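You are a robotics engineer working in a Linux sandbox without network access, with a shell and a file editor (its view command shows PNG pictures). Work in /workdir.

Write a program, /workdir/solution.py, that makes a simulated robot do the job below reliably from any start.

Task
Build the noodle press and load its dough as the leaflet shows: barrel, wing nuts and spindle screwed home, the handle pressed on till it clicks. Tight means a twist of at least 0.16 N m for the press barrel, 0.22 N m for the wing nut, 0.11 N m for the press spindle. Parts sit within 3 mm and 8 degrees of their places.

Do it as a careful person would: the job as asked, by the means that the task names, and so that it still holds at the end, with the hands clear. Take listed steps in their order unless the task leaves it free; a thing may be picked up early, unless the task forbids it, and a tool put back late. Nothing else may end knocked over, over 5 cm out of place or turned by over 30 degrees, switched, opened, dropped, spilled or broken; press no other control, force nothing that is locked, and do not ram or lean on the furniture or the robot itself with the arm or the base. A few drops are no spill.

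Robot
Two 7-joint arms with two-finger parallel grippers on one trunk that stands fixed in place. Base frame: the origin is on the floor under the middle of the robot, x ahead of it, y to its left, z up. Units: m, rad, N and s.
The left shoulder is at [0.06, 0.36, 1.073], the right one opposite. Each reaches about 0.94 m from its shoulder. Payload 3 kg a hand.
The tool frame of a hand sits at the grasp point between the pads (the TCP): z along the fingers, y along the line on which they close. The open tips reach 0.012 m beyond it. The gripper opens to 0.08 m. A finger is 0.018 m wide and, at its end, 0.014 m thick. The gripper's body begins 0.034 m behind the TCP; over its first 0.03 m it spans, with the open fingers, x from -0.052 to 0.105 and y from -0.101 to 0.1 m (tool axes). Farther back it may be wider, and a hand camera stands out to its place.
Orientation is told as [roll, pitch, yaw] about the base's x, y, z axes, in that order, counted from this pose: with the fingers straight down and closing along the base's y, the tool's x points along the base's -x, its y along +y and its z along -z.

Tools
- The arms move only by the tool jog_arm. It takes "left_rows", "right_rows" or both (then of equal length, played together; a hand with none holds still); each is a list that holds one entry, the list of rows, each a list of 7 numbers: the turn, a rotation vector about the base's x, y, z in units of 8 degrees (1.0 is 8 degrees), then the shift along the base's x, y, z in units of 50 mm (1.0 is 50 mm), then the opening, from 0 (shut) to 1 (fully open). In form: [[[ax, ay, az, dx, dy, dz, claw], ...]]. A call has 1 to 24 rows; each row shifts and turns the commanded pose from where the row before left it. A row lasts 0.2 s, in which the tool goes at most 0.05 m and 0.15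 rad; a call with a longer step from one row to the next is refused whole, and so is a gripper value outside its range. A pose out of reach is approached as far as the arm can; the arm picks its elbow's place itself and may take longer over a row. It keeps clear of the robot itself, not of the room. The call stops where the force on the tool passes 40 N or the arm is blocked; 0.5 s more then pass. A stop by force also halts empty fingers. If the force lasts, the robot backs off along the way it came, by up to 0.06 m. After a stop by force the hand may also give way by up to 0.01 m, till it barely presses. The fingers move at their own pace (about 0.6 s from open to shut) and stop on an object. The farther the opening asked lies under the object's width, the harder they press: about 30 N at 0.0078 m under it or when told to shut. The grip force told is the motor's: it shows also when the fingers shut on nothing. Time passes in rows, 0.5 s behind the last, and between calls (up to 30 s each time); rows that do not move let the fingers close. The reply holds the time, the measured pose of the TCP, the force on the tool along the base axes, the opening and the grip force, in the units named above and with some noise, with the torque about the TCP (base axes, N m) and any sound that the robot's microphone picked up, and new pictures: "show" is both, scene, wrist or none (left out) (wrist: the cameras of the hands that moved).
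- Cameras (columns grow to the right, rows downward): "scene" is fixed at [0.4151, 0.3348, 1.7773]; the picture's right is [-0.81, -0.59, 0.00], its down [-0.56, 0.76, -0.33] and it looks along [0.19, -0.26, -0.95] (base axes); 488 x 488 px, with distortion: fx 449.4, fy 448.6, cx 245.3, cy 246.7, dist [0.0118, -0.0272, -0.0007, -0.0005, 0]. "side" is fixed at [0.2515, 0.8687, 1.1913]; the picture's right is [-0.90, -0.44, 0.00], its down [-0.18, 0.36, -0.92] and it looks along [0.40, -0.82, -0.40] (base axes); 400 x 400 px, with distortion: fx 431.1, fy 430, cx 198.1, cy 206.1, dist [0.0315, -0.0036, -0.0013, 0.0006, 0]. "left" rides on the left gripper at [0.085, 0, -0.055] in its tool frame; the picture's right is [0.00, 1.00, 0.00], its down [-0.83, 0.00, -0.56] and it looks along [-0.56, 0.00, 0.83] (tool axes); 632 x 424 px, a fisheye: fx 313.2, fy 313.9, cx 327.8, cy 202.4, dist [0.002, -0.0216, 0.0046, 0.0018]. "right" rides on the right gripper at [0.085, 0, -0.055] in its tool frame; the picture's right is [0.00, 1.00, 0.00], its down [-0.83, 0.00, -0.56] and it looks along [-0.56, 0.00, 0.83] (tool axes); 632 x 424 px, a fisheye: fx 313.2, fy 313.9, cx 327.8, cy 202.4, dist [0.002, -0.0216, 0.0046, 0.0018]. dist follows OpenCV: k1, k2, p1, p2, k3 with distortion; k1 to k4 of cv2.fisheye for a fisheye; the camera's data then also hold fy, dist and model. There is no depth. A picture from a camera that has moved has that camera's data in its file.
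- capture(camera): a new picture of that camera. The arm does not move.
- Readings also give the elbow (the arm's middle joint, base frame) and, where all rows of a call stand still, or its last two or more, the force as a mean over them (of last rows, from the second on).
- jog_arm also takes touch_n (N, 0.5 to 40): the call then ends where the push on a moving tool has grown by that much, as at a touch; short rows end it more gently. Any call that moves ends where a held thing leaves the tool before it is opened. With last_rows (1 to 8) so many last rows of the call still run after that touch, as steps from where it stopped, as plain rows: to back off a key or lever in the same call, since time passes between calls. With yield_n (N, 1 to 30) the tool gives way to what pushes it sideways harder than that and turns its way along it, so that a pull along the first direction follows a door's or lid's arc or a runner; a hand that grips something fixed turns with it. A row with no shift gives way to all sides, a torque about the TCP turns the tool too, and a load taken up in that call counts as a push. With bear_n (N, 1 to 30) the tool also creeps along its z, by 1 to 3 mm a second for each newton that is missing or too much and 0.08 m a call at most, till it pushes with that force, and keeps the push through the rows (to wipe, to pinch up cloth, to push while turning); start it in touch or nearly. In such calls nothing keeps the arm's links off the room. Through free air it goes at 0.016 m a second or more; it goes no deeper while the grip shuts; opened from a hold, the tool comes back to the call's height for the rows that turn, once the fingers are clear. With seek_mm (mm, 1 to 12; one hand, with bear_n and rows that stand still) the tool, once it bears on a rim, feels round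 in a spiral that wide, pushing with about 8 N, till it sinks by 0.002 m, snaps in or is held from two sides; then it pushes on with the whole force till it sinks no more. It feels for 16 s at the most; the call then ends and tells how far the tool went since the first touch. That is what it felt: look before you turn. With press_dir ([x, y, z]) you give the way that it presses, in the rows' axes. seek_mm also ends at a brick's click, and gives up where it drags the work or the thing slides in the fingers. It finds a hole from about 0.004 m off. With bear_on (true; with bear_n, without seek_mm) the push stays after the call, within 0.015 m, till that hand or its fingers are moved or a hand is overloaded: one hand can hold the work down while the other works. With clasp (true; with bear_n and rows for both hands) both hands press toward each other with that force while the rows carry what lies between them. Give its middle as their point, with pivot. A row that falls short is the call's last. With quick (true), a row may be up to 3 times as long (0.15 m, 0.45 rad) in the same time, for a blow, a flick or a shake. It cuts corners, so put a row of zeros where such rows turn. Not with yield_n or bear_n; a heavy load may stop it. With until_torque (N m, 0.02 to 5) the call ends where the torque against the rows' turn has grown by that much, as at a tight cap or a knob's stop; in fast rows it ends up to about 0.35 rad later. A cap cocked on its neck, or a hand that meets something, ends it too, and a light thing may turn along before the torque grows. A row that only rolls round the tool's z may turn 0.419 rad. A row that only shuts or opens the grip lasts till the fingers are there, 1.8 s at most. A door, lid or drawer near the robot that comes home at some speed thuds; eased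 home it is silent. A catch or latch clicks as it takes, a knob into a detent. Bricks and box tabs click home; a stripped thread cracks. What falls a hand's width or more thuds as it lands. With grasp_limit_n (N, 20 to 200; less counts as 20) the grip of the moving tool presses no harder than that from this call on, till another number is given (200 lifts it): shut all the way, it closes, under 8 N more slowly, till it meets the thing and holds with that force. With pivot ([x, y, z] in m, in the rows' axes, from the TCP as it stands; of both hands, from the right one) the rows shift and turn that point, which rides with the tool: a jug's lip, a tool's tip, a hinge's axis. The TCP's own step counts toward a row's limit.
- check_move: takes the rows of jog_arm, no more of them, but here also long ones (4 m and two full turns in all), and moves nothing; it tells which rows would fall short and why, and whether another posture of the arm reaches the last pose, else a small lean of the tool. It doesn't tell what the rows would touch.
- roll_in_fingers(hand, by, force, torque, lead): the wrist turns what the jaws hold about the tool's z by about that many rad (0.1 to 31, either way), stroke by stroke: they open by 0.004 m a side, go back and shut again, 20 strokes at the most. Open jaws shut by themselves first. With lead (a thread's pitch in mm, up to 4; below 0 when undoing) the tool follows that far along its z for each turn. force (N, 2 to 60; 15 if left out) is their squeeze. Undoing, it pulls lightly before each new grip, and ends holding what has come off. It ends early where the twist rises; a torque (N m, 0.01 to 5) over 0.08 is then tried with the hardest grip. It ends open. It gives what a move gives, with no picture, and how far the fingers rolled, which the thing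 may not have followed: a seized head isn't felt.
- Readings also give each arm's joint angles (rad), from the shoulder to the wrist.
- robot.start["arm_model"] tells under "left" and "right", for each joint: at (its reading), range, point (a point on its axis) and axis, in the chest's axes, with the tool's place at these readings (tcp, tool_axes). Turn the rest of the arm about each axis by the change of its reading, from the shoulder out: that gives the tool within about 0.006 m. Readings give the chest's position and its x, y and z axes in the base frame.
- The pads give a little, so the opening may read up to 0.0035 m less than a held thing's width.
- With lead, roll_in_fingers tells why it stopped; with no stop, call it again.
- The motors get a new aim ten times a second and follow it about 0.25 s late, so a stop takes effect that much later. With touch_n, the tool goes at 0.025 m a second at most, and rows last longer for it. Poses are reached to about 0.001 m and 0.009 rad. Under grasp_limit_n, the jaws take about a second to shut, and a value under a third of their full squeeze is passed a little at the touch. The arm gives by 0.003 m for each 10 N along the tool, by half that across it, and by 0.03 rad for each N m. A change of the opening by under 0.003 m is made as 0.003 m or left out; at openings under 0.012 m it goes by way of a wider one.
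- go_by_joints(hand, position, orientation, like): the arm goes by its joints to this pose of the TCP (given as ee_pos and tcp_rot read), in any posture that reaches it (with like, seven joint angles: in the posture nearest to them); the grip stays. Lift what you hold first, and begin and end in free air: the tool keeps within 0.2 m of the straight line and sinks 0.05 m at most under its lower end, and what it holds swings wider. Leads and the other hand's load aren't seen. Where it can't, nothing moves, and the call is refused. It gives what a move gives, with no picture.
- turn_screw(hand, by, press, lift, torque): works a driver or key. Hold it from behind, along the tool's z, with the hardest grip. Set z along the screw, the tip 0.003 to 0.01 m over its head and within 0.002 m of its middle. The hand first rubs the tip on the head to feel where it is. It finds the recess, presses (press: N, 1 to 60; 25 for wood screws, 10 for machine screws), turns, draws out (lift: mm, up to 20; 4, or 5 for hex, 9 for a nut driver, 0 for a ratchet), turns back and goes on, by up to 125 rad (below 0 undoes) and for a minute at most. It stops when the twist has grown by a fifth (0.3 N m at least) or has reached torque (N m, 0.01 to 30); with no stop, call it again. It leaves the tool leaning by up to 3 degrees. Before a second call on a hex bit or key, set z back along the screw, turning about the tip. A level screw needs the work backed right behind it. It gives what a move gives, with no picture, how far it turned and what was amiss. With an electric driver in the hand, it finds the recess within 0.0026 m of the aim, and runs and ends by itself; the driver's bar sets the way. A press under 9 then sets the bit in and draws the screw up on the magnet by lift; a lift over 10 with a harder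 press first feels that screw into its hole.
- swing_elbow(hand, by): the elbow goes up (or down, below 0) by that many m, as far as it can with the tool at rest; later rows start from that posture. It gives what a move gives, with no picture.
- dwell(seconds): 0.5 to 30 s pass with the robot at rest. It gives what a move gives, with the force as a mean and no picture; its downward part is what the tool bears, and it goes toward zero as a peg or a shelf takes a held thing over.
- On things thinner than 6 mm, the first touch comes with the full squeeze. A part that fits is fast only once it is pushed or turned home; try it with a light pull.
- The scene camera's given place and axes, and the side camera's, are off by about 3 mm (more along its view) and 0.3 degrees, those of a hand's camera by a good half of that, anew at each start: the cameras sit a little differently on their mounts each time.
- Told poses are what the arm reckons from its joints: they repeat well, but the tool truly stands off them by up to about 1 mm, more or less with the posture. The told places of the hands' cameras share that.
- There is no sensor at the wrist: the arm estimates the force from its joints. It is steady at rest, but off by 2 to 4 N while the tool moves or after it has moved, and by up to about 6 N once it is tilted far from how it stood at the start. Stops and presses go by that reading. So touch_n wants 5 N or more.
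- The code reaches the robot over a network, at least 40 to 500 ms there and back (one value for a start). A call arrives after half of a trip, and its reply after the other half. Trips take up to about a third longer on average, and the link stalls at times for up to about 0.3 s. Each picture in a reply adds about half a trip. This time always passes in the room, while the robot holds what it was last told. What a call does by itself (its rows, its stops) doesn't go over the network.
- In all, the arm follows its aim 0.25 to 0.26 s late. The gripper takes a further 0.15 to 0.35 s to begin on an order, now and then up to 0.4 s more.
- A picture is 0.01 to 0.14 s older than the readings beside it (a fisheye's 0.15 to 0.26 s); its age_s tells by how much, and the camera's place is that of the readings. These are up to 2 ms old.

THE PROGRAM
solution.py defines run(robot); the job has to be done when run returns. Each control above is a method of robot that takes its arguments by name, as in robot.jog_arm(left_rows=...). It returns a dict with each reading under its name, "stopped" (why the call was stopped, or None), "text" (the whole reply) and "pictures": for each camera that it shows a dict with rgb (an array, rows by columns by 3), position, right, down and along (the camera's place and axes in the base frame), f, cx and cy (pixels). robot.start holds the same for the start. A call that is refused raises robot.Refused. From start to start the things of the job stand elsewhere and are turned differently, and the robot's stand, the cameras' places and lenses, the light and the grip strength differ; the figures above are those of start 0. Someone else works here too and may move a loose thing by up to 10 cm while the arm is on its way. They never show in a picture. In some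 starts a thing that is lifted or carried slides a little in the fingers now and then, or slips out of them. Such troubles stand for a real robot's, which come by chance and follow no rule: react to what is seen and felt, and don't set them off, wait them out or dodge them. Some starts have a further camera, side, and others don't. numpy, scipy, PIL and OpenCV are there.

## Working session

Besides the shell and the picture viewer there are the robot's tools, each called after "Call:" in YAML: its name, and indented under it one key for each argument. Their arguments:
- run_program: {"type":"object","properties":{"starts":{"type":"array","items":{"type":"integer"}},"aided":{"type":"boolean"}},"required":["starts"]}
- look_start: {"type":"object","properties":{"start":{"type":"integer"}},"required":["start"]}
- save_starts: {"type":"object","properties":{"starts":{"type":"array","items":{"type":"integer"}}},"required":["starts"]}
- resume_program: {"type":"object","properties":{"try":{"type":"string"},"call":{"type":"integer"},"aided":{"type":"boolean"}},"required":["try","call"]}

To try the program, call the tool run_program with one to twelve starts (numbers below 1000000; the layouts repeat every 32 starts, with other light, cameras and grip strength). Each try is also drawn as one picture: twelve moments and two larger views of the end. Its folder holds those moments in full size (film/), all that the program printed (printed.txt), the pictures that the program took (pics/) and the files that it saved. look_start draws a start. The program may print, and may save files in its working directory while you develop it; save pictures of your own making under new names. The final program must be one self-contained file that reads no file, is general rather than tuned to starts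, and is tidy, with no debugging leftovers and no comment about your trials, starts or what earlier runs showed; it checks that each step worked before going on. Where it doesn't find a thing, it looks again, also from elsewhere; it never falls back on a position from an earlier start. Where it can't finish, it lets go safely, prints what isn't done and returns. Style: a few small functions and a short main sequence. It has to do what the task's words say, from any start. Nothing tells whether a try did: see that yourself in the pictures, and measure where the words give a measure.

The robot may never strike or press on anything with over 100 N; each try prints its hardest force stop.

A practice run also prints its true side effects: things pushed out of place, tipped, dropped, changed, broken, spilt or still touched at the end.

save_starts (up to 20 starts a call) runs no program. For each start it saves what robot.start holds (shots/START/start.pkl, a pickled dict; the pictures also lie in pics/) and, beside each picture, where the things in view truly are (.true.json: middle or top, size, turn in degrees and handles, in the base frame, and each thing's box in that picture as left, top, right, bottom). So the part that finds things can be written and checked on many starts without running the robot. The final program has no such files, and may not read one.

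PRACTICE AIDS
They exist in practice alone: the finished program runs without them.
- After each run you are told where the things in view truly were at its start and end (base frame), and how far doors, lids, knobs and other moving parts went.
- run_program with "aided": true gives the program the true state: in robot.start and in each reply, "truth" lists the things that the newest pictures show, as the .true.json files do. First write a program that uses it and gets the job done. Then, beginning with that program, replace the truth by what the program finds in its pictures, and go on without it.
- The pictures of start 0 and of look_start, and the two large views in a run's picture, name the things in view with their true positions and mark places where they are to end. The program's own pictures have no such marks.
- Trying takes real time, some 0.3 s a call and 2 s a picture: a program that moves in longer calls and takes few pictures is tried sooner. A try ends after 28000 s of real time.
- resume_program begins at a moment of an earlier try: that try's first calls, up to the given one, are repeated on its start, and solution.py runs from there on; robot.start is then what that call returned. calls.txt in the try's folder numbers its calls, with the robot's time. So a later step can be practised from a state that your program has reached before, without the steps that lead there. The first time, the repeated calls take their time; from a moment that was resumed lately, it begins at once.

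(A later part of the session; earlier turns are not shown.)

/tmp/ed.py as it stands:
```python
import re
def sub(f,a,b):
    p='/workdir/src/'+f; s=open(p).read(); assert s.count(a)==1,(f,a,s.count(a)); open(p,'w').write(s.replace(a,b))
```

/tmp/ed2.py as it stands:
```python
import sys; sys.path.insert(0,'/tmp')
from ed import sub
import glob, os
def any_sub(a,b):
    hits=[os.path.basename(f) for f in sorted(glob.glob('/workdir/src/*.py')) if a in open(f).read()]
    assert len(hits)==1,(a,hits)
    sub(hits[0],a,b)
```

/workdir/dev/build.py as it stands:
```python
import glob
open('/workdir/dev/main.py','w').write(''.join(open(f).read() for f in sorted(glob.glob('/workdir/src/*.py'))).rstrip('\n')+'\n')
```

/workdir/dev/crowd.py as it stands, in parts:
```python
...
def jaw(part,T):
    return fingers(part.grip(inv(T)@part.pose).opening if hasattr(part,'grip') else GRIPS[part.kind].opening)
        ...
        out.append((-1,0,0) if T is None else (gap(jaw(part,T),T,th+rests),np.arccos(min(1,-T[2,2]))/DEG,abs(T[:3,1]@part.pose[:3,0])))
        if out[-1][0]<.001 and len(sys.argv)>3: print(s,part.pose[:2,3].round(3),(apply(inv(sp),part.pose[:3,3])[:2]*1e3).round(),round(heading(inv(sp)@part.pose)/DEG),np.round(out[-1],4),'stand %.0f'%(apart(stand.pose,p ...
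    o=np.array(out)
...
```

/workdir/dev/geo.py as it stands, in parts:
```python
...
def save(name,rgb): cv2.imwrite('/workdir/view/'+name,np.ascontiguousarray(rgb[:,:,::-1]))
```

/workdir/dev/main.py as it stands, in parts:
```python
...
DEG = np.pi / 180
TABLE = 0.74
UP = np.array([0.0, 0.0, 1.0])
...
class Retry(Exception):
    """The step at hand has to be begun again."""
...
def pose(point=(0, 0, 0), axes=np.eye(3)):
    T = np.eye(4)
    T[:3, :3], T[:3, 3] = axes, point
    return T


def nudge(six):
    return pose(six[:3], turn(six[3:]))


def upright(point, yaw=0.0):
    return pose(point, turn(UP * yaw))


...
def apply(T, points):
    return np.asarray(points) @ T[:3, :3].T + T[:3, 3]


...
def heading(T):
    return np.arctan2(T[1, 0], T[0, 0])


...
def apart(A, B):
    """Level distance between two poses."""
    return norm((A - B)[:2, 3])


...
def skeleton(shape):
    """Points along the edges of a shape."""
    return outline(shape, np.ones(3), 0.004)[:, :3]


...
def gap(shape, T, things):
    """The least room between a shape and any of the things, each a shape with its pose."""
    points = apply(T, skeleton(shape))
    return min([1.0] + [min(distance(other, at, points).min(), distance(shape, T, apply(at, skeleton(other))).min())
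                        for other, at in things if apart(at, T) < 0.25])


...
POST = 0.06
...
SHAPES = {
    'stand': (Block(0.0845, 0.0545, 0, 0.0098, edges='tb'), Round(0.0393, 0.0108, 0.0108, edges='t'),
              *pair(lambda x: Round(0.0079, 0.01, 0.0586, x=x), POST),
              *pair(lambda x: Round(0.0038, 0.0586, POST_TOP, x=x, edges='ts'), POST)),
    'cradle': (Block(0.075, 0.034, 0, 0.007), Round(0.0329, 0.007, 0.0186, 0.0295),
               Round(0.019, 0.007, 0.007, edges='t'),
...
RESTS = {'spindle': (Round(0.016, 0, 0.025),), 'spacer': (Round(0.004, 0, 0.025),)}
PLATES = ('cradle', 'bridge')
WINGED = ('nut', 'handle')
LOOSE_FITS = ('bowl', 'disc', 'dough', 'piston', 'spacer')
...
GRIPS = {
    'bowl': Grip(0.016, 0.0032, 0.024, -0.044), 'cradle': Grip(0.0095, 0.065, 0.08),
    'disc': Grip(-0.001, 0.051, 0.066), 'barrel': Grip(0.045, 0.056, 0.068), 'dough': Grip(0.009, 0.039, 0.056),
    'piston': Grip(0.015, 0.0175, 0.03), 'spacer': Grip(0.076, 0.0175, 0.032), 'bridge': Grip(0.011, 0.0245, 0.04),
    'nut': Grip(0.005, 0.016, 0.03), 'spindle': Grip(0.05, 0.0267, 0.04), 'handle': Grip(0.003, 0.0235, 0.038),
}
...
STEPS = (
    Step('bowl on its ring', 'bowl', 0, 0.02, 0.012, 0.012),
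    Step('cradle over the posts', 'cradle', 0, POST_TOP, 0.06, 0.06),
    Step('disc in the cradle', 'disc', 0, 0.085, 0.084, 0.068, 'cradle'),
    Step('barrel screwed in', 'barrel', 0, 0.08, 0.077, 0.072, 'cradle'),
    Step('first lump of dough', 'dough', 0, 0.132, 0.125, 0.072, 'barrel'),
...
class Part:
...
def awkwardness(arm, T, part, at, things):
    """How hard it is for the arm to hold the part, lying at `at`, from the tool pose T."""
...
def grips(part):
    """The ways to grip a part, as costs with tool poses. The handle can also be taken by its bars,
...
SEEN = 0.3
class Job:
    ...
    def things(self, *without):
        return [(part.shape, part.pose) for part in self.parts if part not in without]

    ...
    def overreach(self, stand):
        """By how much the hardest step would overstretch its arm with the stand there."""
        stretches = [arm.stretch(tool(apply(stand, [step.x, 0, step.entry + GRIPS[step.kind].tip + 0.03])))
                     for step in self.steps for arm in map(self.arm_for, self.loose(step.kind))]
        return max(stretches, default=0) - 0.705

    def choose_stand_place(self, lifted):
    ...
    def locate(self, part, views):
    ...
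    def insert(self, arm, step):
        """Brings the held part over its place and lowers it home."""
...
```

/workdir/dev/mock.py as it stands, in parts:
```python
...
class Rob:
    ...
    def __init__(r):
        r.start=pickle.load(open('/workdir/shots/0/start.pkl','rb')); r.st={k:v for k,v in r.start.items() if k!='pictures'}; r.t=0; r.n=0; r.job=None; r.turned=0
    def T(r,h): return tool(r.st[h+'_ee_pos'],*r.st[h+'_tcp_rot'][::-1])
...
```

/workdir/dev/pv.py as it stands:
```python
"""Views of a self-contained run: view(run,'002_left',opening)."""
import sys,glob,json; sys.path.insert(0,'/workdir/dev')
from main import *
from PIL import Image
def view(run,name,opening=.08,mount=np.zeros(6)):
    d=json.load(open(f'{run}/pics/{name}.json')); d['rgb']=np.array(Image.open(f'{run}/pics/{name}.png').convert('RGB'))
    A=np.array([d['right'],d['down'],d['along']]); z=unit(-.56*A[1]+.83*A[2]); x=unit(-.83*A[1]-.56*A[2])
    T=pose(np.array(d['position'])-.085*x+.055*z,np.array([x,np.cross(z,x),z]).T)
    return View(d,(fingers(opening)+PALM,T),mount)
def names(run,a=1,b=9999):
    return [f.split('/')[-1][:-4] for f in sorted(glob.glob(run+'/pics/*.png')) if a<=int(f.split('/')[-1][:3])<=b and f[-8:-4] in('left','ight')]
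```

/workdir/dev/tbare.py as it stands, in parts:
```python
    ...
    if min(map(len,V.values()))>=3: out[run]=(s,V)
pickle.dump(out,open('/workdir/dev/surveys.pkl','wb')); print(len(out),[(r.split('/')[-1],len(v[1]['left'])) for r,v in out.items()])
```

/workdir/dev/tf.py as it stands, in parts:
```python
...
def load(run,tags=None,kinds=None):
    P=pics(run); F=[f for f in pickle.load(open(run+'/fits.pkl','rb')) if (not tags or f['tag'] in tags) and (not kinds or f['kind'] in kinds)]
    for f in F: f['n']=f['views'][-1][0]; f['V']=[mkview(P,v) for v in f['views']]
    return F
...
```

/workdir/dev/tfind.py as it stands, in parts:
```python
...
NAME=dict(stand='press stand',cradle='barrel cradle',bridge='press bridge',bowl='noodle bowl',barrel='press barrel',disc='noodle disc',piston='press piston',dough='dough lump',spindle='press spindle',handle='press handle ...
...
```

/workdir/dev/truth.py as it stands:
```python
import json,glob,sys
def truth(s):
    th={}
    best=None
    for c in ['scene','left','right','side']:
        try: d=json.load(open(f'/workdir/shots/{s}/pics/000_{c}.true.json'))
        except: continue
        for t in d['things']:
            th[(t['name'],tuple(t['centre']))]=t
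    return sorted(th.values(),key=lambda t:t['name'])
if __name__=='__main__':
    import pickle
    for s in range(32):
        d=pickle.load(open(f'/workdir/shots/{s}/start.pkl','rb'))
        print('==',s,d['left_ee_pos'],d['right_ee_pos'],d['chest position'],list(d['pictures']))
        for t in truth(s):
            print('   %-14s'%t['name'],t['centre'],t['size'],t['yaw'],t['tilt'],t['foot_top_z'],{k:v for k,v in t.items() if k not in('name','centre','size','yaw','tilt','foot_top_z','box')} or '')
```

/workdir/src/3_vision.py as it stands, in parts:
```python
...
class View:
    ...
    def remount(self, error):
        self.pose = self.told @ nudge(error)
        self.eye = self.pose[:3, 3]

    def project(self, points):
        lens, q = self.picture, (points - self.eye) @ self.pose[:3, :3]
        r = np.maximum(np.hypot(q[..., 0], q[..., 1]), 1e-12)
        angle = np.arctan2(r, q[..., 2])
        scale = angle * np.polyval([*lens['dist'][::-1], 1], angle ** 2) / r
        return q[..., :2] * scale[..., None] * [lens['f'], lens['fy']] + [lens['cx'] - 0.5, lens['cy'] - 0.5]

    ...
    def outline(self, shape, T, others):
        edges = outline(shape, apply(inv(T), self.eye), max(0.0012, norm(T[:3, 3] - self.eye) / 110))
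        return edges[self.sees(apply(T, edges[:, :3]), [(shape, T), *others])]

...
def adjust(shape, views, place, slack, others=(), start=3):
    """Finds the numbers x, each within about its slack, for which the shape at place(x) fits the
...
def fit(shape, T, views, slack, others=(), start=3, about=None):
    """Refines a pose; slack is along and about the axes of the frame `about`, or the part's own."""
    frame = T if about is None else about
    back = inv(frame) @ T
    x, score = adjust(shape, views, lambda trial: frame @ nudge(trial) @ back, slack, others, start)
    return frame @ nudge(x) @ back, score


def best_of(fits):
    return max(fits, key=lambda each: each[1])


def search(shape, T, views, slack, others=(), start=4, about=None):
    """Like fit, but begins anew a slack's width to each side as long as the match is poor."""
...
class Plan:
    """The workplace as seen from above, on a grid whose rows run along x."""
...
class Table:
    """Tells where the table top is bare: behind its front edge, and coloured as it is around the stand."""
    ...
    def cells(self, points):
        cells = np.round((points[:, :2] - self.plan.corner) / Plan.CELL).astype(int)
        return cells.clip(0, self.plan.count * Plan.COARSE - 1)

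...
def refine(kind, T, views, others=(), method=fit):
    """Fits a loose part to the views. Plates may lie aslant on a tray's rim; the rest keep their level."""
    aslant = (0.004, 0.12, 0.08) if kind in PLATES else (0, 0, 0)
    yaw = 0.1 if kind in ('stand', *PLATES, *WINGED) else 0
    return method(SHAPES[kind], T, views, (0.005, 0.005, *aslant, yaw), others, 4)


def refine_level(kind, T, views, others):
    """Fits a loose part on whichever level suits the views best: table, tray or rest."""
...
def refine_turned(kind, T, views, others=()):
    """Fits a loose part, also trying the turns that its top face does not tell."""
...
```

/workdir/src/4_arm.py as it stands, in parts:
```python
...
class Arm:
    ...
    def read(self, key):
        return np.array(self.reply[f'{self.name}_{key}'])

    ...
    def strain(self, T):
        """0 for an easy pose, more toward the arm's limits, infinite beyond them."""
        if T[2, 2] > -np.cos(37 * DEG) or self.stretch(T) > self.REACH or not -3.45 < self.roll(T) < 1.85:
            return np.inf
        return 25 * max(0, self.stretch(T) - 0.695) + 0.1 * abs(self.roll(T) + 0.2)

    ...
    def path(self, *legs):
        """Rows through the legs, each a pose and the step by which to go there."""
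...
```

```bash
cd /workdir; python3 - <<'EOF'
s=open('dev/crowd.py').read()
s=s.replace("'stand %.0f'%(apart(stand.pose,part.pose)*1e3))","'stand %.0f'%(apart(stand.pose,part.pose)*1e3),None if T is None else (apply(inv(part.pose),T[:3,3])*1e3).round(),[(round(c,2),round(arm.strain(G),2),round(gap(jaw(part,G),G,th+rests)*1e3,1),round(awkwardness(arm,G,part,part.pose,th+rests),2)) for c,G in grips(part) if abs(c-1.2)<.01 and kind=='handle'])")
open('dev/crowd.py','w').write(s)
EOF
timeout 560 python3 dev/crowd.py handle 70 v | sed 's/np.float64//g'
```

```text
21 [ 0.558 -0.2  ] [-5. 43.] -10 [0. 0. 0.] stand 257 [-0.  0. 15.] [((1.2), inf, (0.0), inf), ((1.2), inf, (0.0), inf), ((1.2), inf, (0.0), inf), ((1.2), (0.2), (0.0), (2.86)), ((1.2), (0.08), (0.0), (2.74)), ((1.2), (0.07), (0.0), (2.73)), ((1.2), (0.08), (0.0), (2.74)), ((1.2), (0.1), (0.0), (2.76)), ((1.2), (0.11), (0.0), (2.77)), ((1.2), (0.1), (0.0), (2.76)), ((1.2), inf, (0.0), inf), ((1.2), inf, (0.0), inf)]
10 [ 0.703 -0.235] [30. 38.] -19 [0.0007 0.     0.2588] stand 293 [-0.  0. 15.] [((1.2), inf, (0.0), inf), ((1.2), inf, (27.4), inf), ((1.2), inf, (0.0), inf), ((1.2), inf, (0.0), inf), ((1.2), (0.07), (0.0), (2.73)), ((1.2), (0.06), (0.0), (2.72)), ((1.2), (0.08), (0.0), (2.74)), ((1.2), (0.09), (27.4), (0.27)), ((1.2), (0.11), (0.0), (2.77)), ((1.2), (0.1), (0.0), (2.76)), ((1.2), inf, (0.0), inf), ((1.2), inf, (0.0), inf)]
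27 [ 0.645 -0.19 ] [-15.  30.] -5 [0. 0. 0.] stand 242 [ 0.  0. 15.] [((1.2), inf, (0.0), inf), ((1.2), inf, (0.0), inf), ((1.2), (0.2), (0.0), (2.86)), ((1.2), (0.19), (0.0), (2.85)), ((1.2), (0.09), (0.0), (2.75)), ((1.2), (0.08), (0.0), (2.74)), ((1.2), (0.09), (0.0), (2.75)), ((1.2), (0.11), (0.0), (2.77)), ((1.2), (0.12), (0.0), (2.78)), ((1.2), (0.11), (0.0), (2.77)), ((1.2), inf, (0.0), inf), ((1.2), inf, (0.0), inf)]
28 [ 0.655 -0.193] [-12.  40.] -6 [0. 0. 0.] stand 230 [ 0.  0. 15.] [((1.2), inf, (0.0), inf), ((1.2), inf, (0.0), inf), ((1.2), (0.2), (0.0), (2.86)), ((1.2), (0.19), (0.0), (2.85)), ((1.2), (0.09), (0.0), (2.75)), ((1.2), (0.08), (0.0), (2.74)), ((1.2), (0.09), (0.0), (2.75)), ((1.2), (0.1), (0.0), (2.76)), ((1.2), (0.12), (0.0), (2.78)), ((1.2), (0.11), (0.0), (2.77)), ((1.2), inf, (0.0), inf), ((1.2), inf, (0.0), inf)]
2 [ 0.799 -0.299] [-6. 34.] -10 [0. 0. 0.] stand 305 [ 0.  0. 15.] [((1.2), inf, (0.0), inf), ((1.2), (0.2), (0.0), (2.86)), ((1.2), (0.19), (0.0), (2.85)), ((1.2), (0.18), (0.0), (2.84)), ((1.2), (0.1), (0.0), (2.76)), ((1.2), (0.09), (0.0), (2.75)), ((1.2), (0.11), (0.0), (2.77)), ((1.2), (0.12), (0.0), (2.78)), ((1.2), (0.13), (0.0), (2.79)), ((1.2), (0.12), (0.0), (2.78)), ((1.2), inf, (0.0), inf), ((1.2), inf, (0.0), inf)]
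handle none 0.00  <1mm 0.07  <3mm 0.17 leaned 0.00 skew>.31 0.00 >.9 0.00
```

```bash
cd /workdir; cat > /tmp/tloc.py <<'EOF'
import sys,pickle; sys.path.insert(0,'/workdir/dev')
from pv import *
from truth import truth
import tfind, collections
KIND={v:k for k,v in tfind.NAME.items()}; order=[st.kind for st in STEPS]; R=collections.defaultdict(list)
for run in sorted(glob.glob('/workdir/runs/03[4-7]_start*')):
    s=int(run.split('start')[1]); P=[]
    for t in truth(s%32):
        if t['name'] in KIND and t['name']!='press stand': P.append(Part(KIND[t['name']],upright(t['centre'],t['yaw']*DEG)@nudge([0,0,0,t['tilt']*DEG*(t['tilt']>15),0,0])@pose((0,0,-t['size'][2]/2))))
    done=[]
    for nm in names(run,20):
        d=json.load(open(f'{run}/pics/{nm}.json')); A=np.array([d['right'],d['down'],d['along']]); p=np.array(d['position'])-.085*(-.83*A[1]-.56*A[2])+.055*(-.56*A[1]+.83*A[2])
        if p[2]>.9: continue
        near=[q for q in P if q not in done and norm(q.pose[:2,3]-p[:2])<(.05 if q.kind=='bowl' else .022)]
        if not near: continue
        q=near[0]; v=view(run,nm,GRIPS[q.kind].opening); others=[(o.shape,o.pose) for o in P if o is not q and o not in done]
        T=q.pose
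        if q.kind in PLATES+WINGED: T=refine_turned(q.kind,T,[v],others)[0]
        T,sc=refine(q.kind,T,[v],others,search); done.append(q); R[q.kind].append((round(sc,2),s,nm[:5],round(apart(T,q.pose)*1e3,1)))
for k in R: print(k,len(R[k]),sorted(R[k])[:4],'median',np.median([x[0] for x in R[k]]))
EOF
time python3 /tmp/tloc.py | sed 's/np.float64//g'
```

```text
bowl 19 [(0.41, 157, '047_l', (3.5)), (0.41, 239, '048_l', (2.4)), (0.46, 120, '076_l', (2.4)), (0.47, 230, '047_l', (3.7))] median 0.56
cradle 19 [(0.39, 238, '114_l', (5.8)), (0.48, 157, '069_l', (3.7)), (0.5, 2, '120_l', (1.7)), (0.55, 232, '095_l', (0.9))] median 0.6
disc 19 [(0.39, 230, '116_l', (3.1)), (0.42, 157, '107_l', (0.5)), (0.46, 120, '118_l', (1.9)), (0.54, 30, '116_l', (1.0))] median 0.66
barrel 19 [(0.34, 230, '133_l', (4.0)), (0.39, 120, '136_l', (2.3)), (0.39, 157, '124_l', (1.3)), (0.43, 147, '133_l', (2.7))] median 0.51
dough 38 [(0.13, 239, '170_r', (7.6)), (0.16, 230, '176_r', (6.9)), (0.37, 227, '174_r', (5.4)), (0.37, 227, '190_r', (5.3))] median 0.53
piston 19 [(0.31, 227, '215_r', (5.0)), (0.35, 230, '247_r', (1.6)), (0.39, 232, '212_r', (1.3)), (0.39, 236, '187_r', (2.0))] median 0.44
spacer 38 [(0.44, 242, '291_r', (0.9)), (0.46, 238, '263_r', (1.2)), (0.47, 232, '246_r', (3.6)), (0.48, 242, '308_r', (3.2))] median 0.585
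bridge 18 [(0.06, 231, '239_l', (8.8)), (0.53, 157, '258_l', (0.3)), (0.61, 232, '265_l', (0.6)), (0.66, 2, '318_l', (1.4))] median 0.715
nut 38 [(0.09, 237, '306_r', (0.1)), (0.55, 234, '336_r', (3.5)), (0.56, 30, '336_r', (3.3)), (0.56, 147, '287_r', (0.6))] median 0.65
spindle 18 [(0.3, 232, '379_r', (1.0)), (0.31, 227, '408_r', (3.1)), (0.34, 236, '354_r', (2.7)), (0.36, 230, '412_r', (2.3))] median 0.46
handle 17 [(0.11, 119, '420_r', (11.3)), (0.4, 227, '445_r', (4.4)), (0.45, 232, '418_r', (1.2)), (0.48, 230, '450_r', (2.7))] median 0.63
real	1m24.005s
user	1m23.430s
sys	0m0.231s
```

```bash
cd /workdir; cat > /tmp/tloc2.py <<'EOF'
import sys,pickle; sys.path.insert(0,'/workdir/dev')
from pv import *
from truth import truth
import tfind, collections
KIND={v:k for k,v in tfind.NAME.items()}; R=collections.defaultdict(list); rng=np.random.default_rng(0)
def tcp(run,nm):
    d=json.load(open(f'{run}/pics/{nm}.json')); A=np.array([d['right'],d['down'],d['along']]); return np.array(d['position'])-.085*(-.83*A[1]-.56*A[2])+.055*(-.56*A[1]+.83*A[2])
def mounts(run,N,stand):
    out={}
    for i in range(len(N)-4):
        p=np.array([tcp(run,n) for n in N[i:i+4]]); h=N[i][4:]
        if h not in out and abs(p[:,2]-[1.03,1,1.03,1]).max()<.004:
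            V=[view(run,n) for n in N[i:i+4]]; c=np.mean([apply(v.hand[1],[-.06,0,0]) for v in V],axis=0); best=[]
            for dy in (0,-.04,.04):
                S=upright([*c[:2],TABLE],heading(stand)+dy)
                def place(x):
                    for v in V: v.remount(x[6:])
                    return S@nudge(x[:6])
                best.append(adjust(SHAPES['stand'],V,place,[.01,.01,.0003,0,0,.05]+[.002]*3+[.004]*3,start=8))
            out[h]=best_of(best)[0][6:]
    return out
if __name__=='__main__':
  for run in sorted(glob.glob('/workdir/runs/03[4-7]_start*'))[int(sys.argv[1])::2]:
    s=int(run.split('start')[1]); P=[]
    for t in truth(s%32):
        if t['name'] in KIND: P.append(Part(KIND[t['name']],upright(t['centre'],t['yaw']*DEG)@nudge([0,0,0,t['tilt']*DEG*(t['tilt']>15),0,0])@pose((0,0,-t['size'][2]/2))))
    stand=[p for p in P if p.kind=='stand'][0]; P.remove(stand); rests=[(RESTS[p.kind],p.pose) for p in P if p.kind in RESTS]
    done=[]; N=names(run,20); MT=mounts(run,N,stand.pose)
    for i,nm in enumerate(N):
        p=tcp(run,nm)
        if p[2]>.9: continue
        near=[q for q in P if q not in done and norm(q.pose[:2,3]-p[:2])<(.05 if q.kind=='bowl' else .022)]
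        if not near: continue
        q=near[0]; m=MT.get(nm[4:],np.zeros(6)); V=[view(run,N[i-1],.08,m),view(run,nm,GRIPS[q.kind].opening,m)]; others=[(o.shape,o.pose) for o in P if o is not q and o not in done]+rests
        T=q.pose; out=[]
        for views in (V[:1],V):
            T,sc=refine(q.kind,T,views,others,search)
            if q.kind in PLATES+WINGED: T,sc=refine(q.kind,refine_turned(q.kind,T,views,others)[0],views,others,search)
            if len(views)>1 and q.kind not in PLATES: T,sc=refine_level(q.kind,T,views,others)
            out.append(sc)
        T2,sc=refine(q.kind,T,V[1:],others); out+=[sc,apart(T2,T)*100]
        a=rng.uniform(0,7); G=pose(np.array([np.cos(a),np.sin(a),0])*.06)@T
        out+=[refine(q.kind,G,V[:1],others,search)[1],refine(q.kind,G,V[1:],others)[1]]
        done.append(q); R[q.kind].append([s]+out)
  pickle.dump(dict(R),open('/tmp/loc%s.pkl'%sys.argv[1],'wb'))
EOF
(python3 /tmp/tloc2.py 0 > /tmp/l0.txt 2>&1 &) ; python3 /tmp/tloc2.py 1; sleep 25; cat /tmp/l0.txt; python3 - <<'EOF'
import pickle,numpy as np
A,B=(pickle.load(open('/tmp/loc%d.pkl'%i,'rb')) for i in (0,1))
for k in A:
    a=np.array(A[k]+B[k]); f=lambda c,sg=1:' '.join('%.2f'%x for x in np.sort(a[:,c]*sg)[:3]*sg)
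    print('%-8s high %s | both %s | close %s | cm %s | gone high %s close %s'%(k,f(1),f(2),f(3),f(4,-1),f(5,-1),f(6,-1)))
EOF
```

```text
bowl     high 0.51 0.56 0.57 | both 0.50 0.51 0.53 | close 0.53 0.53 0.53 | cm 0.02 0.02 0.01 | gone high 0.28 0.25 0.23 close 0.15 0.15 0.13
cradle   high 0.50 0.65 0.69 | both 0.47 0.54 0.57 | close 0.47 0.50 0.55 | cm 0.03 0.02 0.02 | gone high 0.30 0.29 0.28 close 0.19 0.18 0.15
disc     high 0.79 0.80 0.81 | both 0.48 0.54 0.57 | close 0.52 0.53 0.58 | cm 0.04 0.02 0.02 | gone high 0.32 0.28 0.28 close 0.21 0.20 0.18
barrel   high 0.56 0.58 0.61 | both 0.43 0.47 0.47 | close 0.43 0.47 0.47 | cm 0.02 0.02 0.01 | gone high 0.23 0.20 0.18 close 0.17 0.16 0.15
dough    high 0.60 0.62 0.65 | both 0.27 0.30 0.52 | close 0.11 0.13 0.55 | cm 0.16 0.06 0.02 | gone high 0.67 0.57 0.55 close 0.33 0.30 0.28
piston   high 0.71 0.71 0.74 | both 0.50 0.50 0.50 | close 0.48 0.49 0.49 | cm 0.02 0.02 0.01 | gone high 0.32 0.26 0.26 close 0.14 0.12 0.11
spacer   high 0.40 0.43 0.44 | both 0.44 0.45 0.46 | close 0.51 0.53 0.54 | cm 0.03 0.03 0.03 | gone high 0.48 0.38 0.37 close 0.23 0.23 0.23
bridge   high 0.55 0.66 0.66 | both 0.34 0.48 0.58 | close 0.03 0.53 0.62 | cm 0.20 0.15 0.11 | gone high 0.43 0.41 0.39 close 0.27 0.26 0.21
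nut      high 0.72 0.72 0.73 | both 0.38 0.53 0.53 | close 0.07 0.64 0.65 | cm 0.07 0.06 0.04 | gone high 0.55 0.38 0.36 close 0.23 0.22 0.16
spindle  high 0.59 0.62 0.62 | both 0.51 0.53 0.53 | close 0.59 0.61 0.61 | cm 0.02 0.02 0.01 | gone high 0.31 0.24 0.20 close 0.20 0.19 0.17
handle   high 0.74 0.74 0.77 | both 0.32 0.59 0.61 | close 0.07 0.60 0.65 | cm 0.07 0.02 0.01 | gone high 0.37 0.32 0.32 close 0.32 0.25 0.25
```

```bash
cd /workdir; cat > /tmp/e3.py <<'EOF'
import sys; sys.path.insert(0,'/tmp')
from ed2 import any_sub
any_sub('''    def locate(self, part, views):
        others = self.things(part)
''','''    def locate(self, part, views):
        """Fits a loose part to the views; the newest one has to show it, too."""
        others = self.things(part) + self.rests
''')
any_sub('''        if score < SEEN:
            raise Retry(f'the {part.kind} is not where it was seen')''','''        if min(score, refine(part.kind, T, views[-1:], others)[1]) < SEEN:
            raise Retry(f'the {part.kind} is not where it was seen')''')
EOF
python3 /tmp/e3.py && python3 dev/build.py
cat > /tmp/tins.py <<'EOF'
import sys,pickle; sys.path.insert(0,'/workdir/dev'); sys.path.insert(0,'/tmp')
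from tloc2 import *
def calib(run,N,stand):
    out={}
    for i in range(len(N)-4):
        p=np.array([tcp(run,n) for n in N[i:i+4]]); h=N[i][4:]
        if h not in out and abs(p[:,2]-[1.03,1,1.03,1]).max()<.004:
            V=[view(run,n) for n in N[i:i+4]]; c=np.mean([apply(v.hand[1],[-.06,0,0]) for v in V],axis=0); best=[]
            for dy in (0,-.04,.04):
                S=upright([*c[:2],TABLE],heading(stand)+dy)
                def place(x):
                    for v in V: v.remount(x[6:])
                    return S@nudge(x[:6])
                x,sc=adjust(SHAPES['stand'],V,place,[.01,.01,.0003,0,0,.05]+[.002]*3+[.004]*3,start=8); best.append(((x[6:],S@nudge(x[:6]*[1,1,0,0,0,1])),sc))
            out[h],S=best_of(best)[0]
    return out,S
res=[]
for run in sorted(glob.glob('/workdir/runs/03[4-7]_start*'))[int(sys.argv[1])::2]:
    s=int(run.split('start')[1]); N=names(run,20)
    if len(N)<30: continue
    t=[t for t in truth(s%32) if t['name']=='press stand'][0]; MT,S=calib(run,N,upright(t['centre'],t['yaw']*DEG))
    Pn=np.array([tcp(run,n) for n in N]); k=0
    for i,nm in enumerate(N):
        if nm[4:]=='right' and abs(Pn[i,2]-.908)<.004 and norm(Pn[i,:2]-S[:2,3])<.06 and k<2 and Pn[i+1,2]>.99:
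            step=STEPS[4+k]; k+=1
            for j in (i+1,i+2,i+3):
                if norm(Pn[j,:2]-Pn[i,:2])>.01 or Pn[j,2]<.99: break
                v=view(run,N[j],.056,MT['right']); S[:2,3]=Pn[i,:2]
                built=lambda S:[(SHAPES[st.kind],S@pose((st.x,0,st.seat))) for st in STEPS[:3+k]]
                S,ss=refine('stand',S,[v],built(S),search)
                B=fit(SHAPES['barrel'],S@pose((0,0,.072)),[v],(.001,.001,0,0,0,0))[0]
                T=pose([*B[:2,3],TABLE+step.seat]); th=built(S); th[3]=(SHAPES['barrel'],B)
                F,sc=search(SHAPES['dough'],T,[v],(.002,.002,.002,0,0,0),th+[(SHAPES['stand'],S)],start=3)
                print(s,k,N[j][:3],'%.2f'%sc,((F-T)[:3,3]*1e3).round(1),len(v.outline(SHAPES['dough'],T,th)),end=' | ')
                res.append((run,N[j],v.project(T[:3,3]+UP*.02),[v.project(apply(X,v.outline(SHAPES['dough'],X,th)[:,:3])) for X in (F,)],s,k))
    print()
pickle.dump(res,open('/tmp/ins%s.pkl'%sys.argv[1],'wb'))
EOF
(python3 /tmp/tins.py 0 > /tmp/l0.txt 2>&1 &) ; python3 /tmp/tins.py 1; sleep 10; cat /tmp/l0.txt
```

```text
120 1 194 0.63 [-0.9 -1.2 -1. ] 31 | 120 2 211 0.61 [-2.  -0.1 -0.5] 68 | 
157 1 182 0.65 [-1.7 -0.7 -0.9] 32 | 157 2 200 0.49 [ 1.6 -1.4  1.2] 69 | 
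2 1 243 0.60 [-0.5 -1.4 -1.1] 31 | 2 2 260 0.65 [-1.8 -0.4  0.1] 67 | 
30 1 188 0.65 [-0.9 -1.4 -1. ] 32 | 30 2 205 0.58 [-0.5  3.8 -2.6] 68 | 
231 1 165 0.70 [-0.3 -1.5 -1.6] 32 | 231 2 182 0.58 [-0.9  1.2 -0.9] 71 | 
242 1 253 0.66 [-1.6 -1.4 -1.1] 31 | 242 2 271 0.57 [-1.8  2.  -3.6] 67 | 
232 1 188 0.67 [ 0.5 -1.8 -1.7] 31 | 232 2 206 0.55 [-3.1  3.   0.3] 66 | 232 2 208 0.58 [-1.9  1.4 -0.9] 66 | 
237 1 164 0.63 [-0.8 -1.8 -1. ] 31 | 237 2 182 0.59 [-0.1  2.2 -1.9] 68 | 
239 1 166 0.60 [-0.2 -1.1 -1. ] 32 | 239 2 210 0.58 [ 1.  -0.2 -2.9] 68 | 239 2 212 0.61 [-0.7 -0.3 -1.9] 68 | 
119 1 183 0.67 [-1.4  0.3 -0.5] 31 | 119 2 202 0.55 [ 0.1 -0.5 -2.5] 68 | 
147 1 191 0.67 [-1.5 -0.8 -0.8] 32 | 147 2 208 0.74 [ 2.9 -0.3 -2.5] 68 | 147 2 210 0.66 [ 2.3 -0.9 -0.6] 68 | 
119 1 164 0.70 [-0.7 -0.6 -0.8] 31 | 119 2 181 0.64 [ 2.1  0.7 -1.2] 68 | 
21 1 170 0.61 [-0.9 -2.2 -1.3] 32 | 21 2 187 0.60 [ 2.2 -0.2 -0.6] 71 | 
227 1 186 0.64 [-0.9 -1.2 -0.8] 31 | 227 2 206 0.61 [ 1.4  2.6 -5.5] 66 | 227 2 209 0.57 [2.6 0.2 3.3] 68 | 227 2 211 0.57 [-1.1  2.  -1.1] 66 | 
233 1 191 0.77 [-2.6  0.3 -1.2] 32 | 233 2 209 0.61 [-0.2  3.4 -3.5] 70 | 
230 1 221 0.57 [-1.  -2.  -1.1] 31 | 230 2 240 0.56 [ 0.9  0.5 -2.8] 67 | 230 2 242 0.55 [ 1.8 -0.1 -0.4] 69 | 
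234 1 189 0.66 [-1.1 -0.4 -0.9] 32 | 234 2 207 0.59 [ 3.9 -0.4 -2.8] 69 | 234 2 210 0.55 [ 3.7 -2.3  0.8] 68 | 234 2 212 0.57 [-0.3  1.   3. ] 69 | 
236 1 165 0.62 [-1.6 -0.1 -0.6] 32 | 236 2 183 0.56 [-1.6 -1.4 -0. ] 68 | 
238 1 207 0.66 [-1.  -0.1 -0.3] 30 | 238 2 224 0.63 [-3.4  2.1  0. ] 65 | 
```

```bash
cd /workdir; python3 - <<'EOF'
import pickle,numpy as np,cv2
from PIL import Image
R=pickle.load(open('/tmp/ins0.pkl','rb'))+pickle.load(open('/tmp/ins1.pkl','rb')); tiles=[]
for run,nm,c,pts,s,k in R:
    if not (k==2 and s in (232,239,147,227,230,234,2) or k==1 and s in (227,234)): continue
    im=np.array(Image.open(f'{run}/pics/{nm}.png').convert('RGB')); x,y=int(c[0])-50,int(c[1])-50
    t=cv2.resize(im[y:y+100,x:x+100],None,fx=2.6,fy=2.6,interpolation=cv2.INTER_CUBIC)
    for p in pts[0][::2]: cv2.circle(t,tuple(((p-[x,y]+.5)*2.6).astype(int).tolist()),1,(255,0,0),-1)
    cv2.putText(t,f'{s} {k} {nm[:3]}',(2,14),0,.5,(0,255,0),1); tiles.append(t)
while len(tiles)%6: tiles.append(tiles[0]*0)
Image.fromarray(np.vstack([np.hstack(tiles[i:i+6]) for i in range(0,len(tiles),6)])).save('/workdir/view/ins.png')
EOF
```

```text
(no output)
```

View /workdir/view/ins.png

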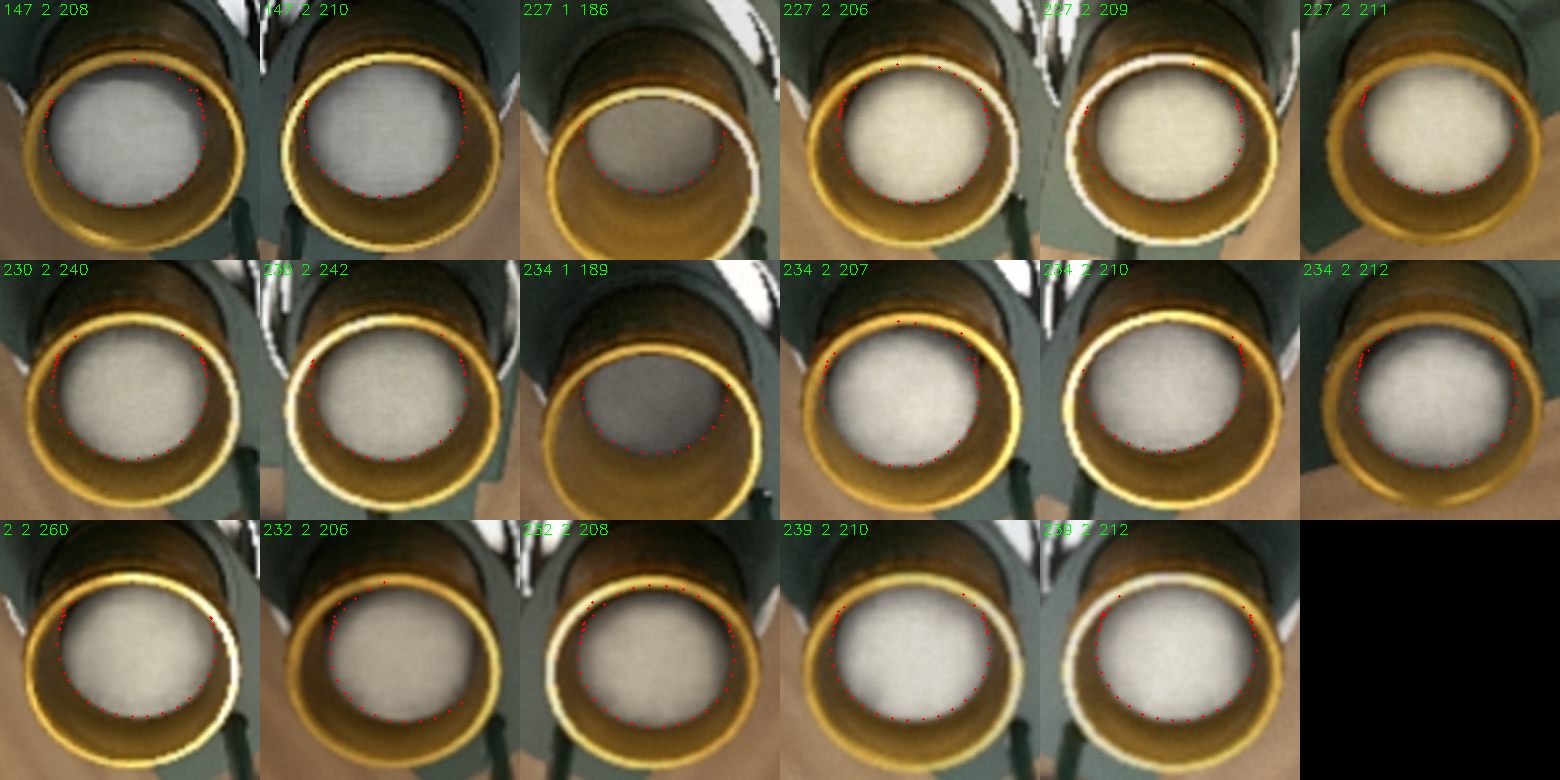

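```bash
cd /workdir; cat > /tmp/tins2.py <<'EOF'
import sys,pickle; sys.path.insert(0,'/workdir/dev'); sys.path.insert(0,'/tmp')
src=open('/tmp/tins.py').read().split('res=[]')[0]; exec(src)
res=[]
for run in sorted(glob.glob('/workdir/runs/03[4-7]_start*'))[int(sys.argv[1])::2]:
    s=int(run.split('start')[1]); N=names(run,20)
    if len(N)<30: continue
    t=[t for t in truth(s%32) if t['name']=='press stand'][0]; MT,S=calib(run,N,upright(t['centre'],t['yaw']*DEG))
    Pn=np.array([tcp(run,n) for n in N]); groups=[]; cur=[]
    first=max(i for i in range(len(N)-4) if abs(Pn[i:i+4,2]-[1.03,1,1.03,1]).max()<.004)+4
    last=np.array(Pn[-1,:2]) if s not in (119,237) else S[:2,3]
    for i in range(first,len(N)):
        if norm(Pn[i,:2]-last)<.075 and abs(Pn[i,2]-1.06)>.003: cur.append(i)
        else:
            if len(cur)>=3: groups.append(cur)
            cur=[]
    if len(cur)>=3: groups.append(cur)
    S[:2,3]=last; print(s,[len(g) for g in groups],flush=True)
    mounted=[]
    for step,g in zip(STEPS,groups):
        seatT=lambda st:S@pose((st.x,0,st.seat))
        for j in g[2:][-1:] if step.kind!='dough' else g[2:]:
            v=view(run,N[j],GRIPS[step.kind].opening,MT[N[j][4:]])
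            th=lambda:[(sh,S@L) for sh,L in mounted]
            S,ss=refine('stand',S,[v],th(),search)
            play=.002 if step.kind in LOOSE_FITS else .0005; slack=(play,play,.002,0,0,.2*(step.kind in WINGED))
            T=seatT(step)
            if step.kind=='spacer' or step.kind=='nut':
                x=apply(inv(S),Pn[j])[0]; T=S@pose((np.sign(x)*POST,0,step.seat))
            if step.kind in WINGED: T=upright(T[:3,3],heading(v.hand[1]))
            o=th()+[(SHAPES['stand'],S)]; row=[step.name,s,ss]
            for m in (fit,search):
                F,sc=m(SHAPES[step.kind],T,[v],slack,o,start=3); row+=[sc,apart(F,T)*1e3,abs(F[2,3]-T[2,3])*1e3]
            if j==g[-1]:
                v0=view(run,N[groups[STEPS.index(step)-1][-1]],.04,MT[N[groups[STEPS.index(step)-1][-1]][4:]]) if step is not STEPS[0] else None
                row.append(fit(SHAPES[step.kind],T,[v0],slack,o,start=3)[1] if v0 else 0)
            else: row.append(0)
            res.append(row)
        mounted.append((SHAPES[step.kind],inv(S)@T))
pickle.dump(res,open('/tmp/ins%s.pkl'%sys.argv[1],'wb'))
EOF
(python3 /tmp/tins2.py 0 > /tmp/l0.txt 2>&1 &) ; python3 /tmp/tins2.py 1; sleep 30; cat /tmp/l0.txt; python3 - <<'EOF'
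import pickle,numpy as np
R=pickle.load(open('/tmp/ins0.pkl','rb'))+pickle.load(open('/tmp/ins1.pkl','rb'))
for k in dict.fromkeys(r[0] for r in R):
    a=np.array([r[1:] for r in R if r[0]==k]); f=lambda c,sg=1,p='%.2f':' '.join(p%x for x in np.sort(a[:,c]*sg)[:3]*sg)
    print('%-20s stand %s| fit %s xy %s z %s | search %s xy %s z %s | absent med %.2f'%(k[:20],f(1),f(2),f(3,-1,'%.1f'),f(4,-1,'%.1f'),f(5),f(6,-1,'%.1f'),f(7,-1,'%.1f'),np.median(a[a[:,8]>0,8]) if a[:,8].any() else 0))
EOF
```

```text
120 [3, 3, 3, 3, 3, 3, 3, 3, 3, 3, 3, 3, 3, 3]
157 [3, 4, 3, 3, 3, 3, 3, 3, 3, 3, 3, 3, 3, 3]
2 [3, 3, 3, 3, 3, 3, 3, 3, 3, 3, 3, 3, 3, 3]
30 [3, 3, 3, 3, 3, 3, 3, 3, 3, 3, 3, 3, 3, 3]
231 [3, 3, 3, 3, 3, 3, 3, 3, 3, 3, 3, 3, 3, 3]
242 [3, 3, 3, 3, 3, 3, 3, 3, 3, 3, 3, 3, 3, 3]
232 [3, 3, 3, 3, 3, 4, 3, 3, 3, 3, 3, 3, 3, 3]
237 [3, 3, 3, 3, 3, 3, 3, 3, 3, 3, 3]
239 [3, 3, 3, 3, 3, 4, 3, 3, 3, 3, 3, 3, 3, 3]
119 [3, 3, 3, 3, 3, 3, 3, 3, 3, 3, 3, 3, 3]
147 [3, 3, 3, 3, 3, 4, 3, 3, 3, 3, 3, 3, 3, 3]
119 [3, 3, 3, 3, 3, 3, 3, 3, 3, 3, 3, 3, 3, 3]
21 [3, 3, 3, 3, 3, 3, 3, 3, 3, 3, 3, 3, 3, 3]
227 [3, 3, 3, 3, 3, 5, 3, 3, 3, 3, 3, 3, 3, 3]
233 [3, 3, 3, 3, 3, 3, 3, 3, 3, 3, 3, 3, 3, 3]
230 [3, 3, 3, 3, 3, 4, 3, 3, 3, 3, 3, 3, 3, 3]
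234 [3, 3, 3, 3, 3, 5, 3, 3, 3, 3, 3, 3, 3, 3]
236 [3, 3, 3, 3, 3, 3, 3, 3, 3, 3, 3, 3, 3, 3]
238 [3, 3, 3, 3, 3, 3, 3, 3, 3, 3, 3, 3, 3, 3]
bowl on its ring     stand 0.52 0.53 0.54| fit 0.71 0.72 0.72 xy 1.8 1.7 1.7 z 2.8 2.8 2.5 | search 0.71 0.72 0.72 xy 1.8 1.7 1.7 z 2.8 2.8 2.5 | absent med 0.00
cradle over the post stand 0.38 0.41 0.43| fit 0.56 0.58 0.62 xy 1.1 1.0 0.8 z 1.5 0.9 0.8 | search 0.56 0.58 0.62 xy 1.1 1.0 0.8 z 1.5 0.9 0.8 | absent med 0.16
disc in the cradle   stand 0.58 0.62 0.64| fit 0.54 0.63 0.95 xy 3.1 2.4 2.4 z 3.4 3.4 3.2 | search 0.59 0.63 0.95 xy 3.1 2.4 2.4 z 5.6 3.4 3.4 | absent med 0.46
barrel screwed in    stand 0.53 0.55 0.58| fit 0.52 0.54 0.55 xy 1.4 1.2 1.2 z 2.3 1.8 1.7 | search 0.56 0.56 0.57 xy 1.9 1.9 1.8 z 3.8 3.3 3.0 | absent med 0.33
first lump of dough  stand 0.59 0.60 0.60| fit 0.53 0.59 0.59 xy 2.3 2.1 2.1 z 1.4 1.2 1.2 | search 0.57 0.59 0.59 xy 2.3 2.1 2.1 z 1.6 1.4 1.2 | absent med 0.14
second lump of dough stand 0.57 0.58 0.60| fit 0.29 0.32 0.35 xy 2.8 2.8 2.7 z 1.8 1.6 1.6 | search 0.45 0.46 0.48 xy 4.6 4.5 4.0 z 7.9 5.1 4.8 | absent med 0.27
piston on the dough  stand 0.62 0.62 0.63| fit 0.60 0.61 0.62 xy 1.8 1.8 1.5 z 4.7 4.0 3.7 | search 0.60 0.61 0.62 xy 1.8 1.8 1.5 z 4.7 4.0 3.7 | absent med 0.48
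first spacer         stand 0.53 0.53 0.54| fit 0.56 0.68 0.68 xy 1.7 1.6 1.4 z 2.0 1.2 1.2 | search 0.56 0.68 0.68 xy 1.7 1.6 1.4 z 2.0 1.2 1.2 | absent med 0.07
second spacer        stand 0.52 0.53 0.54| fit 0.21 0.35 0.37 xy 2.7 2.3 2.2 z 2.9 2.8 2.7 | search 0.54 0.61 0.62 xy 12.1 8.1 6.6 z 4.2 3.1 2.9 | absent med 0.24
bridge over the post stand 0.37 0.48 0.52| fit 0.14 0.49 0.55 xy 1.3 1.2 1.1 z 2.0 0.9 0.7 | search 0.15 0.49 0.55 xy 1.3 1.2 1.2 z 2.0 1.2 0.9 | absent med 0.15
first wing nut screw stand 0.48 0.56 0.57| fit 0.30 0.54 0.55 xy 0.8 0.8 0.6 z 1.5 1.5 1.5 | search 0.34 0.55 0.55 xy 1.0 1.0 0.8 z 1.7 1.5 1.5 | absent med 0.24
second wing nut scre stand 0.58 0.58 0.61| fit 0.28 0.45 0.53 xy 0.9 0.9 0.8 z 1.9 1.4 1.3 | search 0.38 0.55 0.56 xy 1.6 1.3 1.1 z 1.8 1.4 1.3 | absent med 0.26
spindle screwed in   stand 0.58 0.59 0.64| fit 0.47 0.47 0.49 xy 1.1 1.1 1.0 z 2.2 2.0 1.6 | search 0.55 0.55 0.56 xy 2.1 1.9 1.8 z 2.0 1.8 1.8 | absent med 0.14
handle pressed on    stand 0.67 0.67 0.67| fit 0.70 0.71 0.72 xy 1.1 1.0 0.9 z 1.7 1.2 1.2 | search 0.70 0.71 0.72 xy 1.1 1.0 0.9 z 1.7 1.2 1.2 | absent med 0.23
```

```bash
cd /workdir; cat > /tmp/e4.py <<'EOF'
import sys; sys.path.insert(0,'/tmp')
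from ed2 import any_sub
any_sub("found, score = search(part.shape, T, [view], slack, self.things(part), start=3)","found, score = fit(part.shape, T, [view], slack, self.things(part))")
EOF
python3 /tmp/e4.py && python3 dev/build.py
cat > /tmp/tb5.py <<'EOF'
import sys,pickle; sys.path.insert(0,'/workdir/dev')
from pv import *
from truth import truth
import tfind
KIND={v:k for k,v in tfind.NAME.items()}
class R: start=pickle.load(open('/workdir/shots/0/start.pkl','rb'))
S=pickle.load(open('/workdir/dev/surveys.pkl','rb')); seen=set(); tiles=[]
for run,(s,N) in sorted(S.items(),reverse=True):
    if s in seen: continue
    seen.add(s); job=Job(R)
    for t in truth(s%32):
        if t['name'] in KIND: job.parts.append(Part(KIND[t['name']],upright(t['centre'],t['yaw']*DEG)@nudge([0,0,0,t['tilt']*DEG*(t['tilt']>15),0,0])@pose((0,0,-t['size'][2]/2))))
    job.stand=[p for p in job.parts if p.kind=='stand'][0]
    job.table=t=Table([Plan([view(run,n) for n in N[h]]) for h in N],job.stand.pose); plan=t.plan
    img=np.dstack([t.bare*200]*3).astype(np.uint8); msg='-'
    if job.overreach(job.stand.pose)>0:
        g=job.choose_stand_place([]); msg=''
        if g is None: g=job.choose_stand_place([p for p in job.parts if p.kind in PLATES]); msg='plate '
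        if g is None: msg='NONE'
        else:
            pts=apply(g,skeleton(job.stand.shape[:1])); c=t.cells(pts); msg+='%.2f,%.2f'%tuple((g-job.stand.pose)[:2,3])
            for p in c: cv2.circle(img,(int(p[1]),int(p[0])),3,(255,0,0),-1)
    a=((np.array([[.25,-.45],[.9,.6]])-plan.corner)/plan.CELL).astype(int).clip(0)
    tile=cv2.resize(img[a[0,0]:a[1,0],a[0,1]:a[1,1]][::-1,::-1],(280,173),interpolation=cv2.INTER_AREA)
    cv2.putText(tile,f'{s} {msg}',(2,168),0,.5,(0,220,0),1); tiles.append(tile)
while len(tiles)%6: tiles.append(tiles[0]*0)
Image.fromarray(np.vstack([np.hstack(tiles[i:i+6]) for i in range(0,len(tiles),6)])).save('/workdir/view/bare.png')
EOF
time python3 /tmp/tb5.py
```

```text
real	0m45.764s
user	0m48.292s
sys	0m2.544s
```

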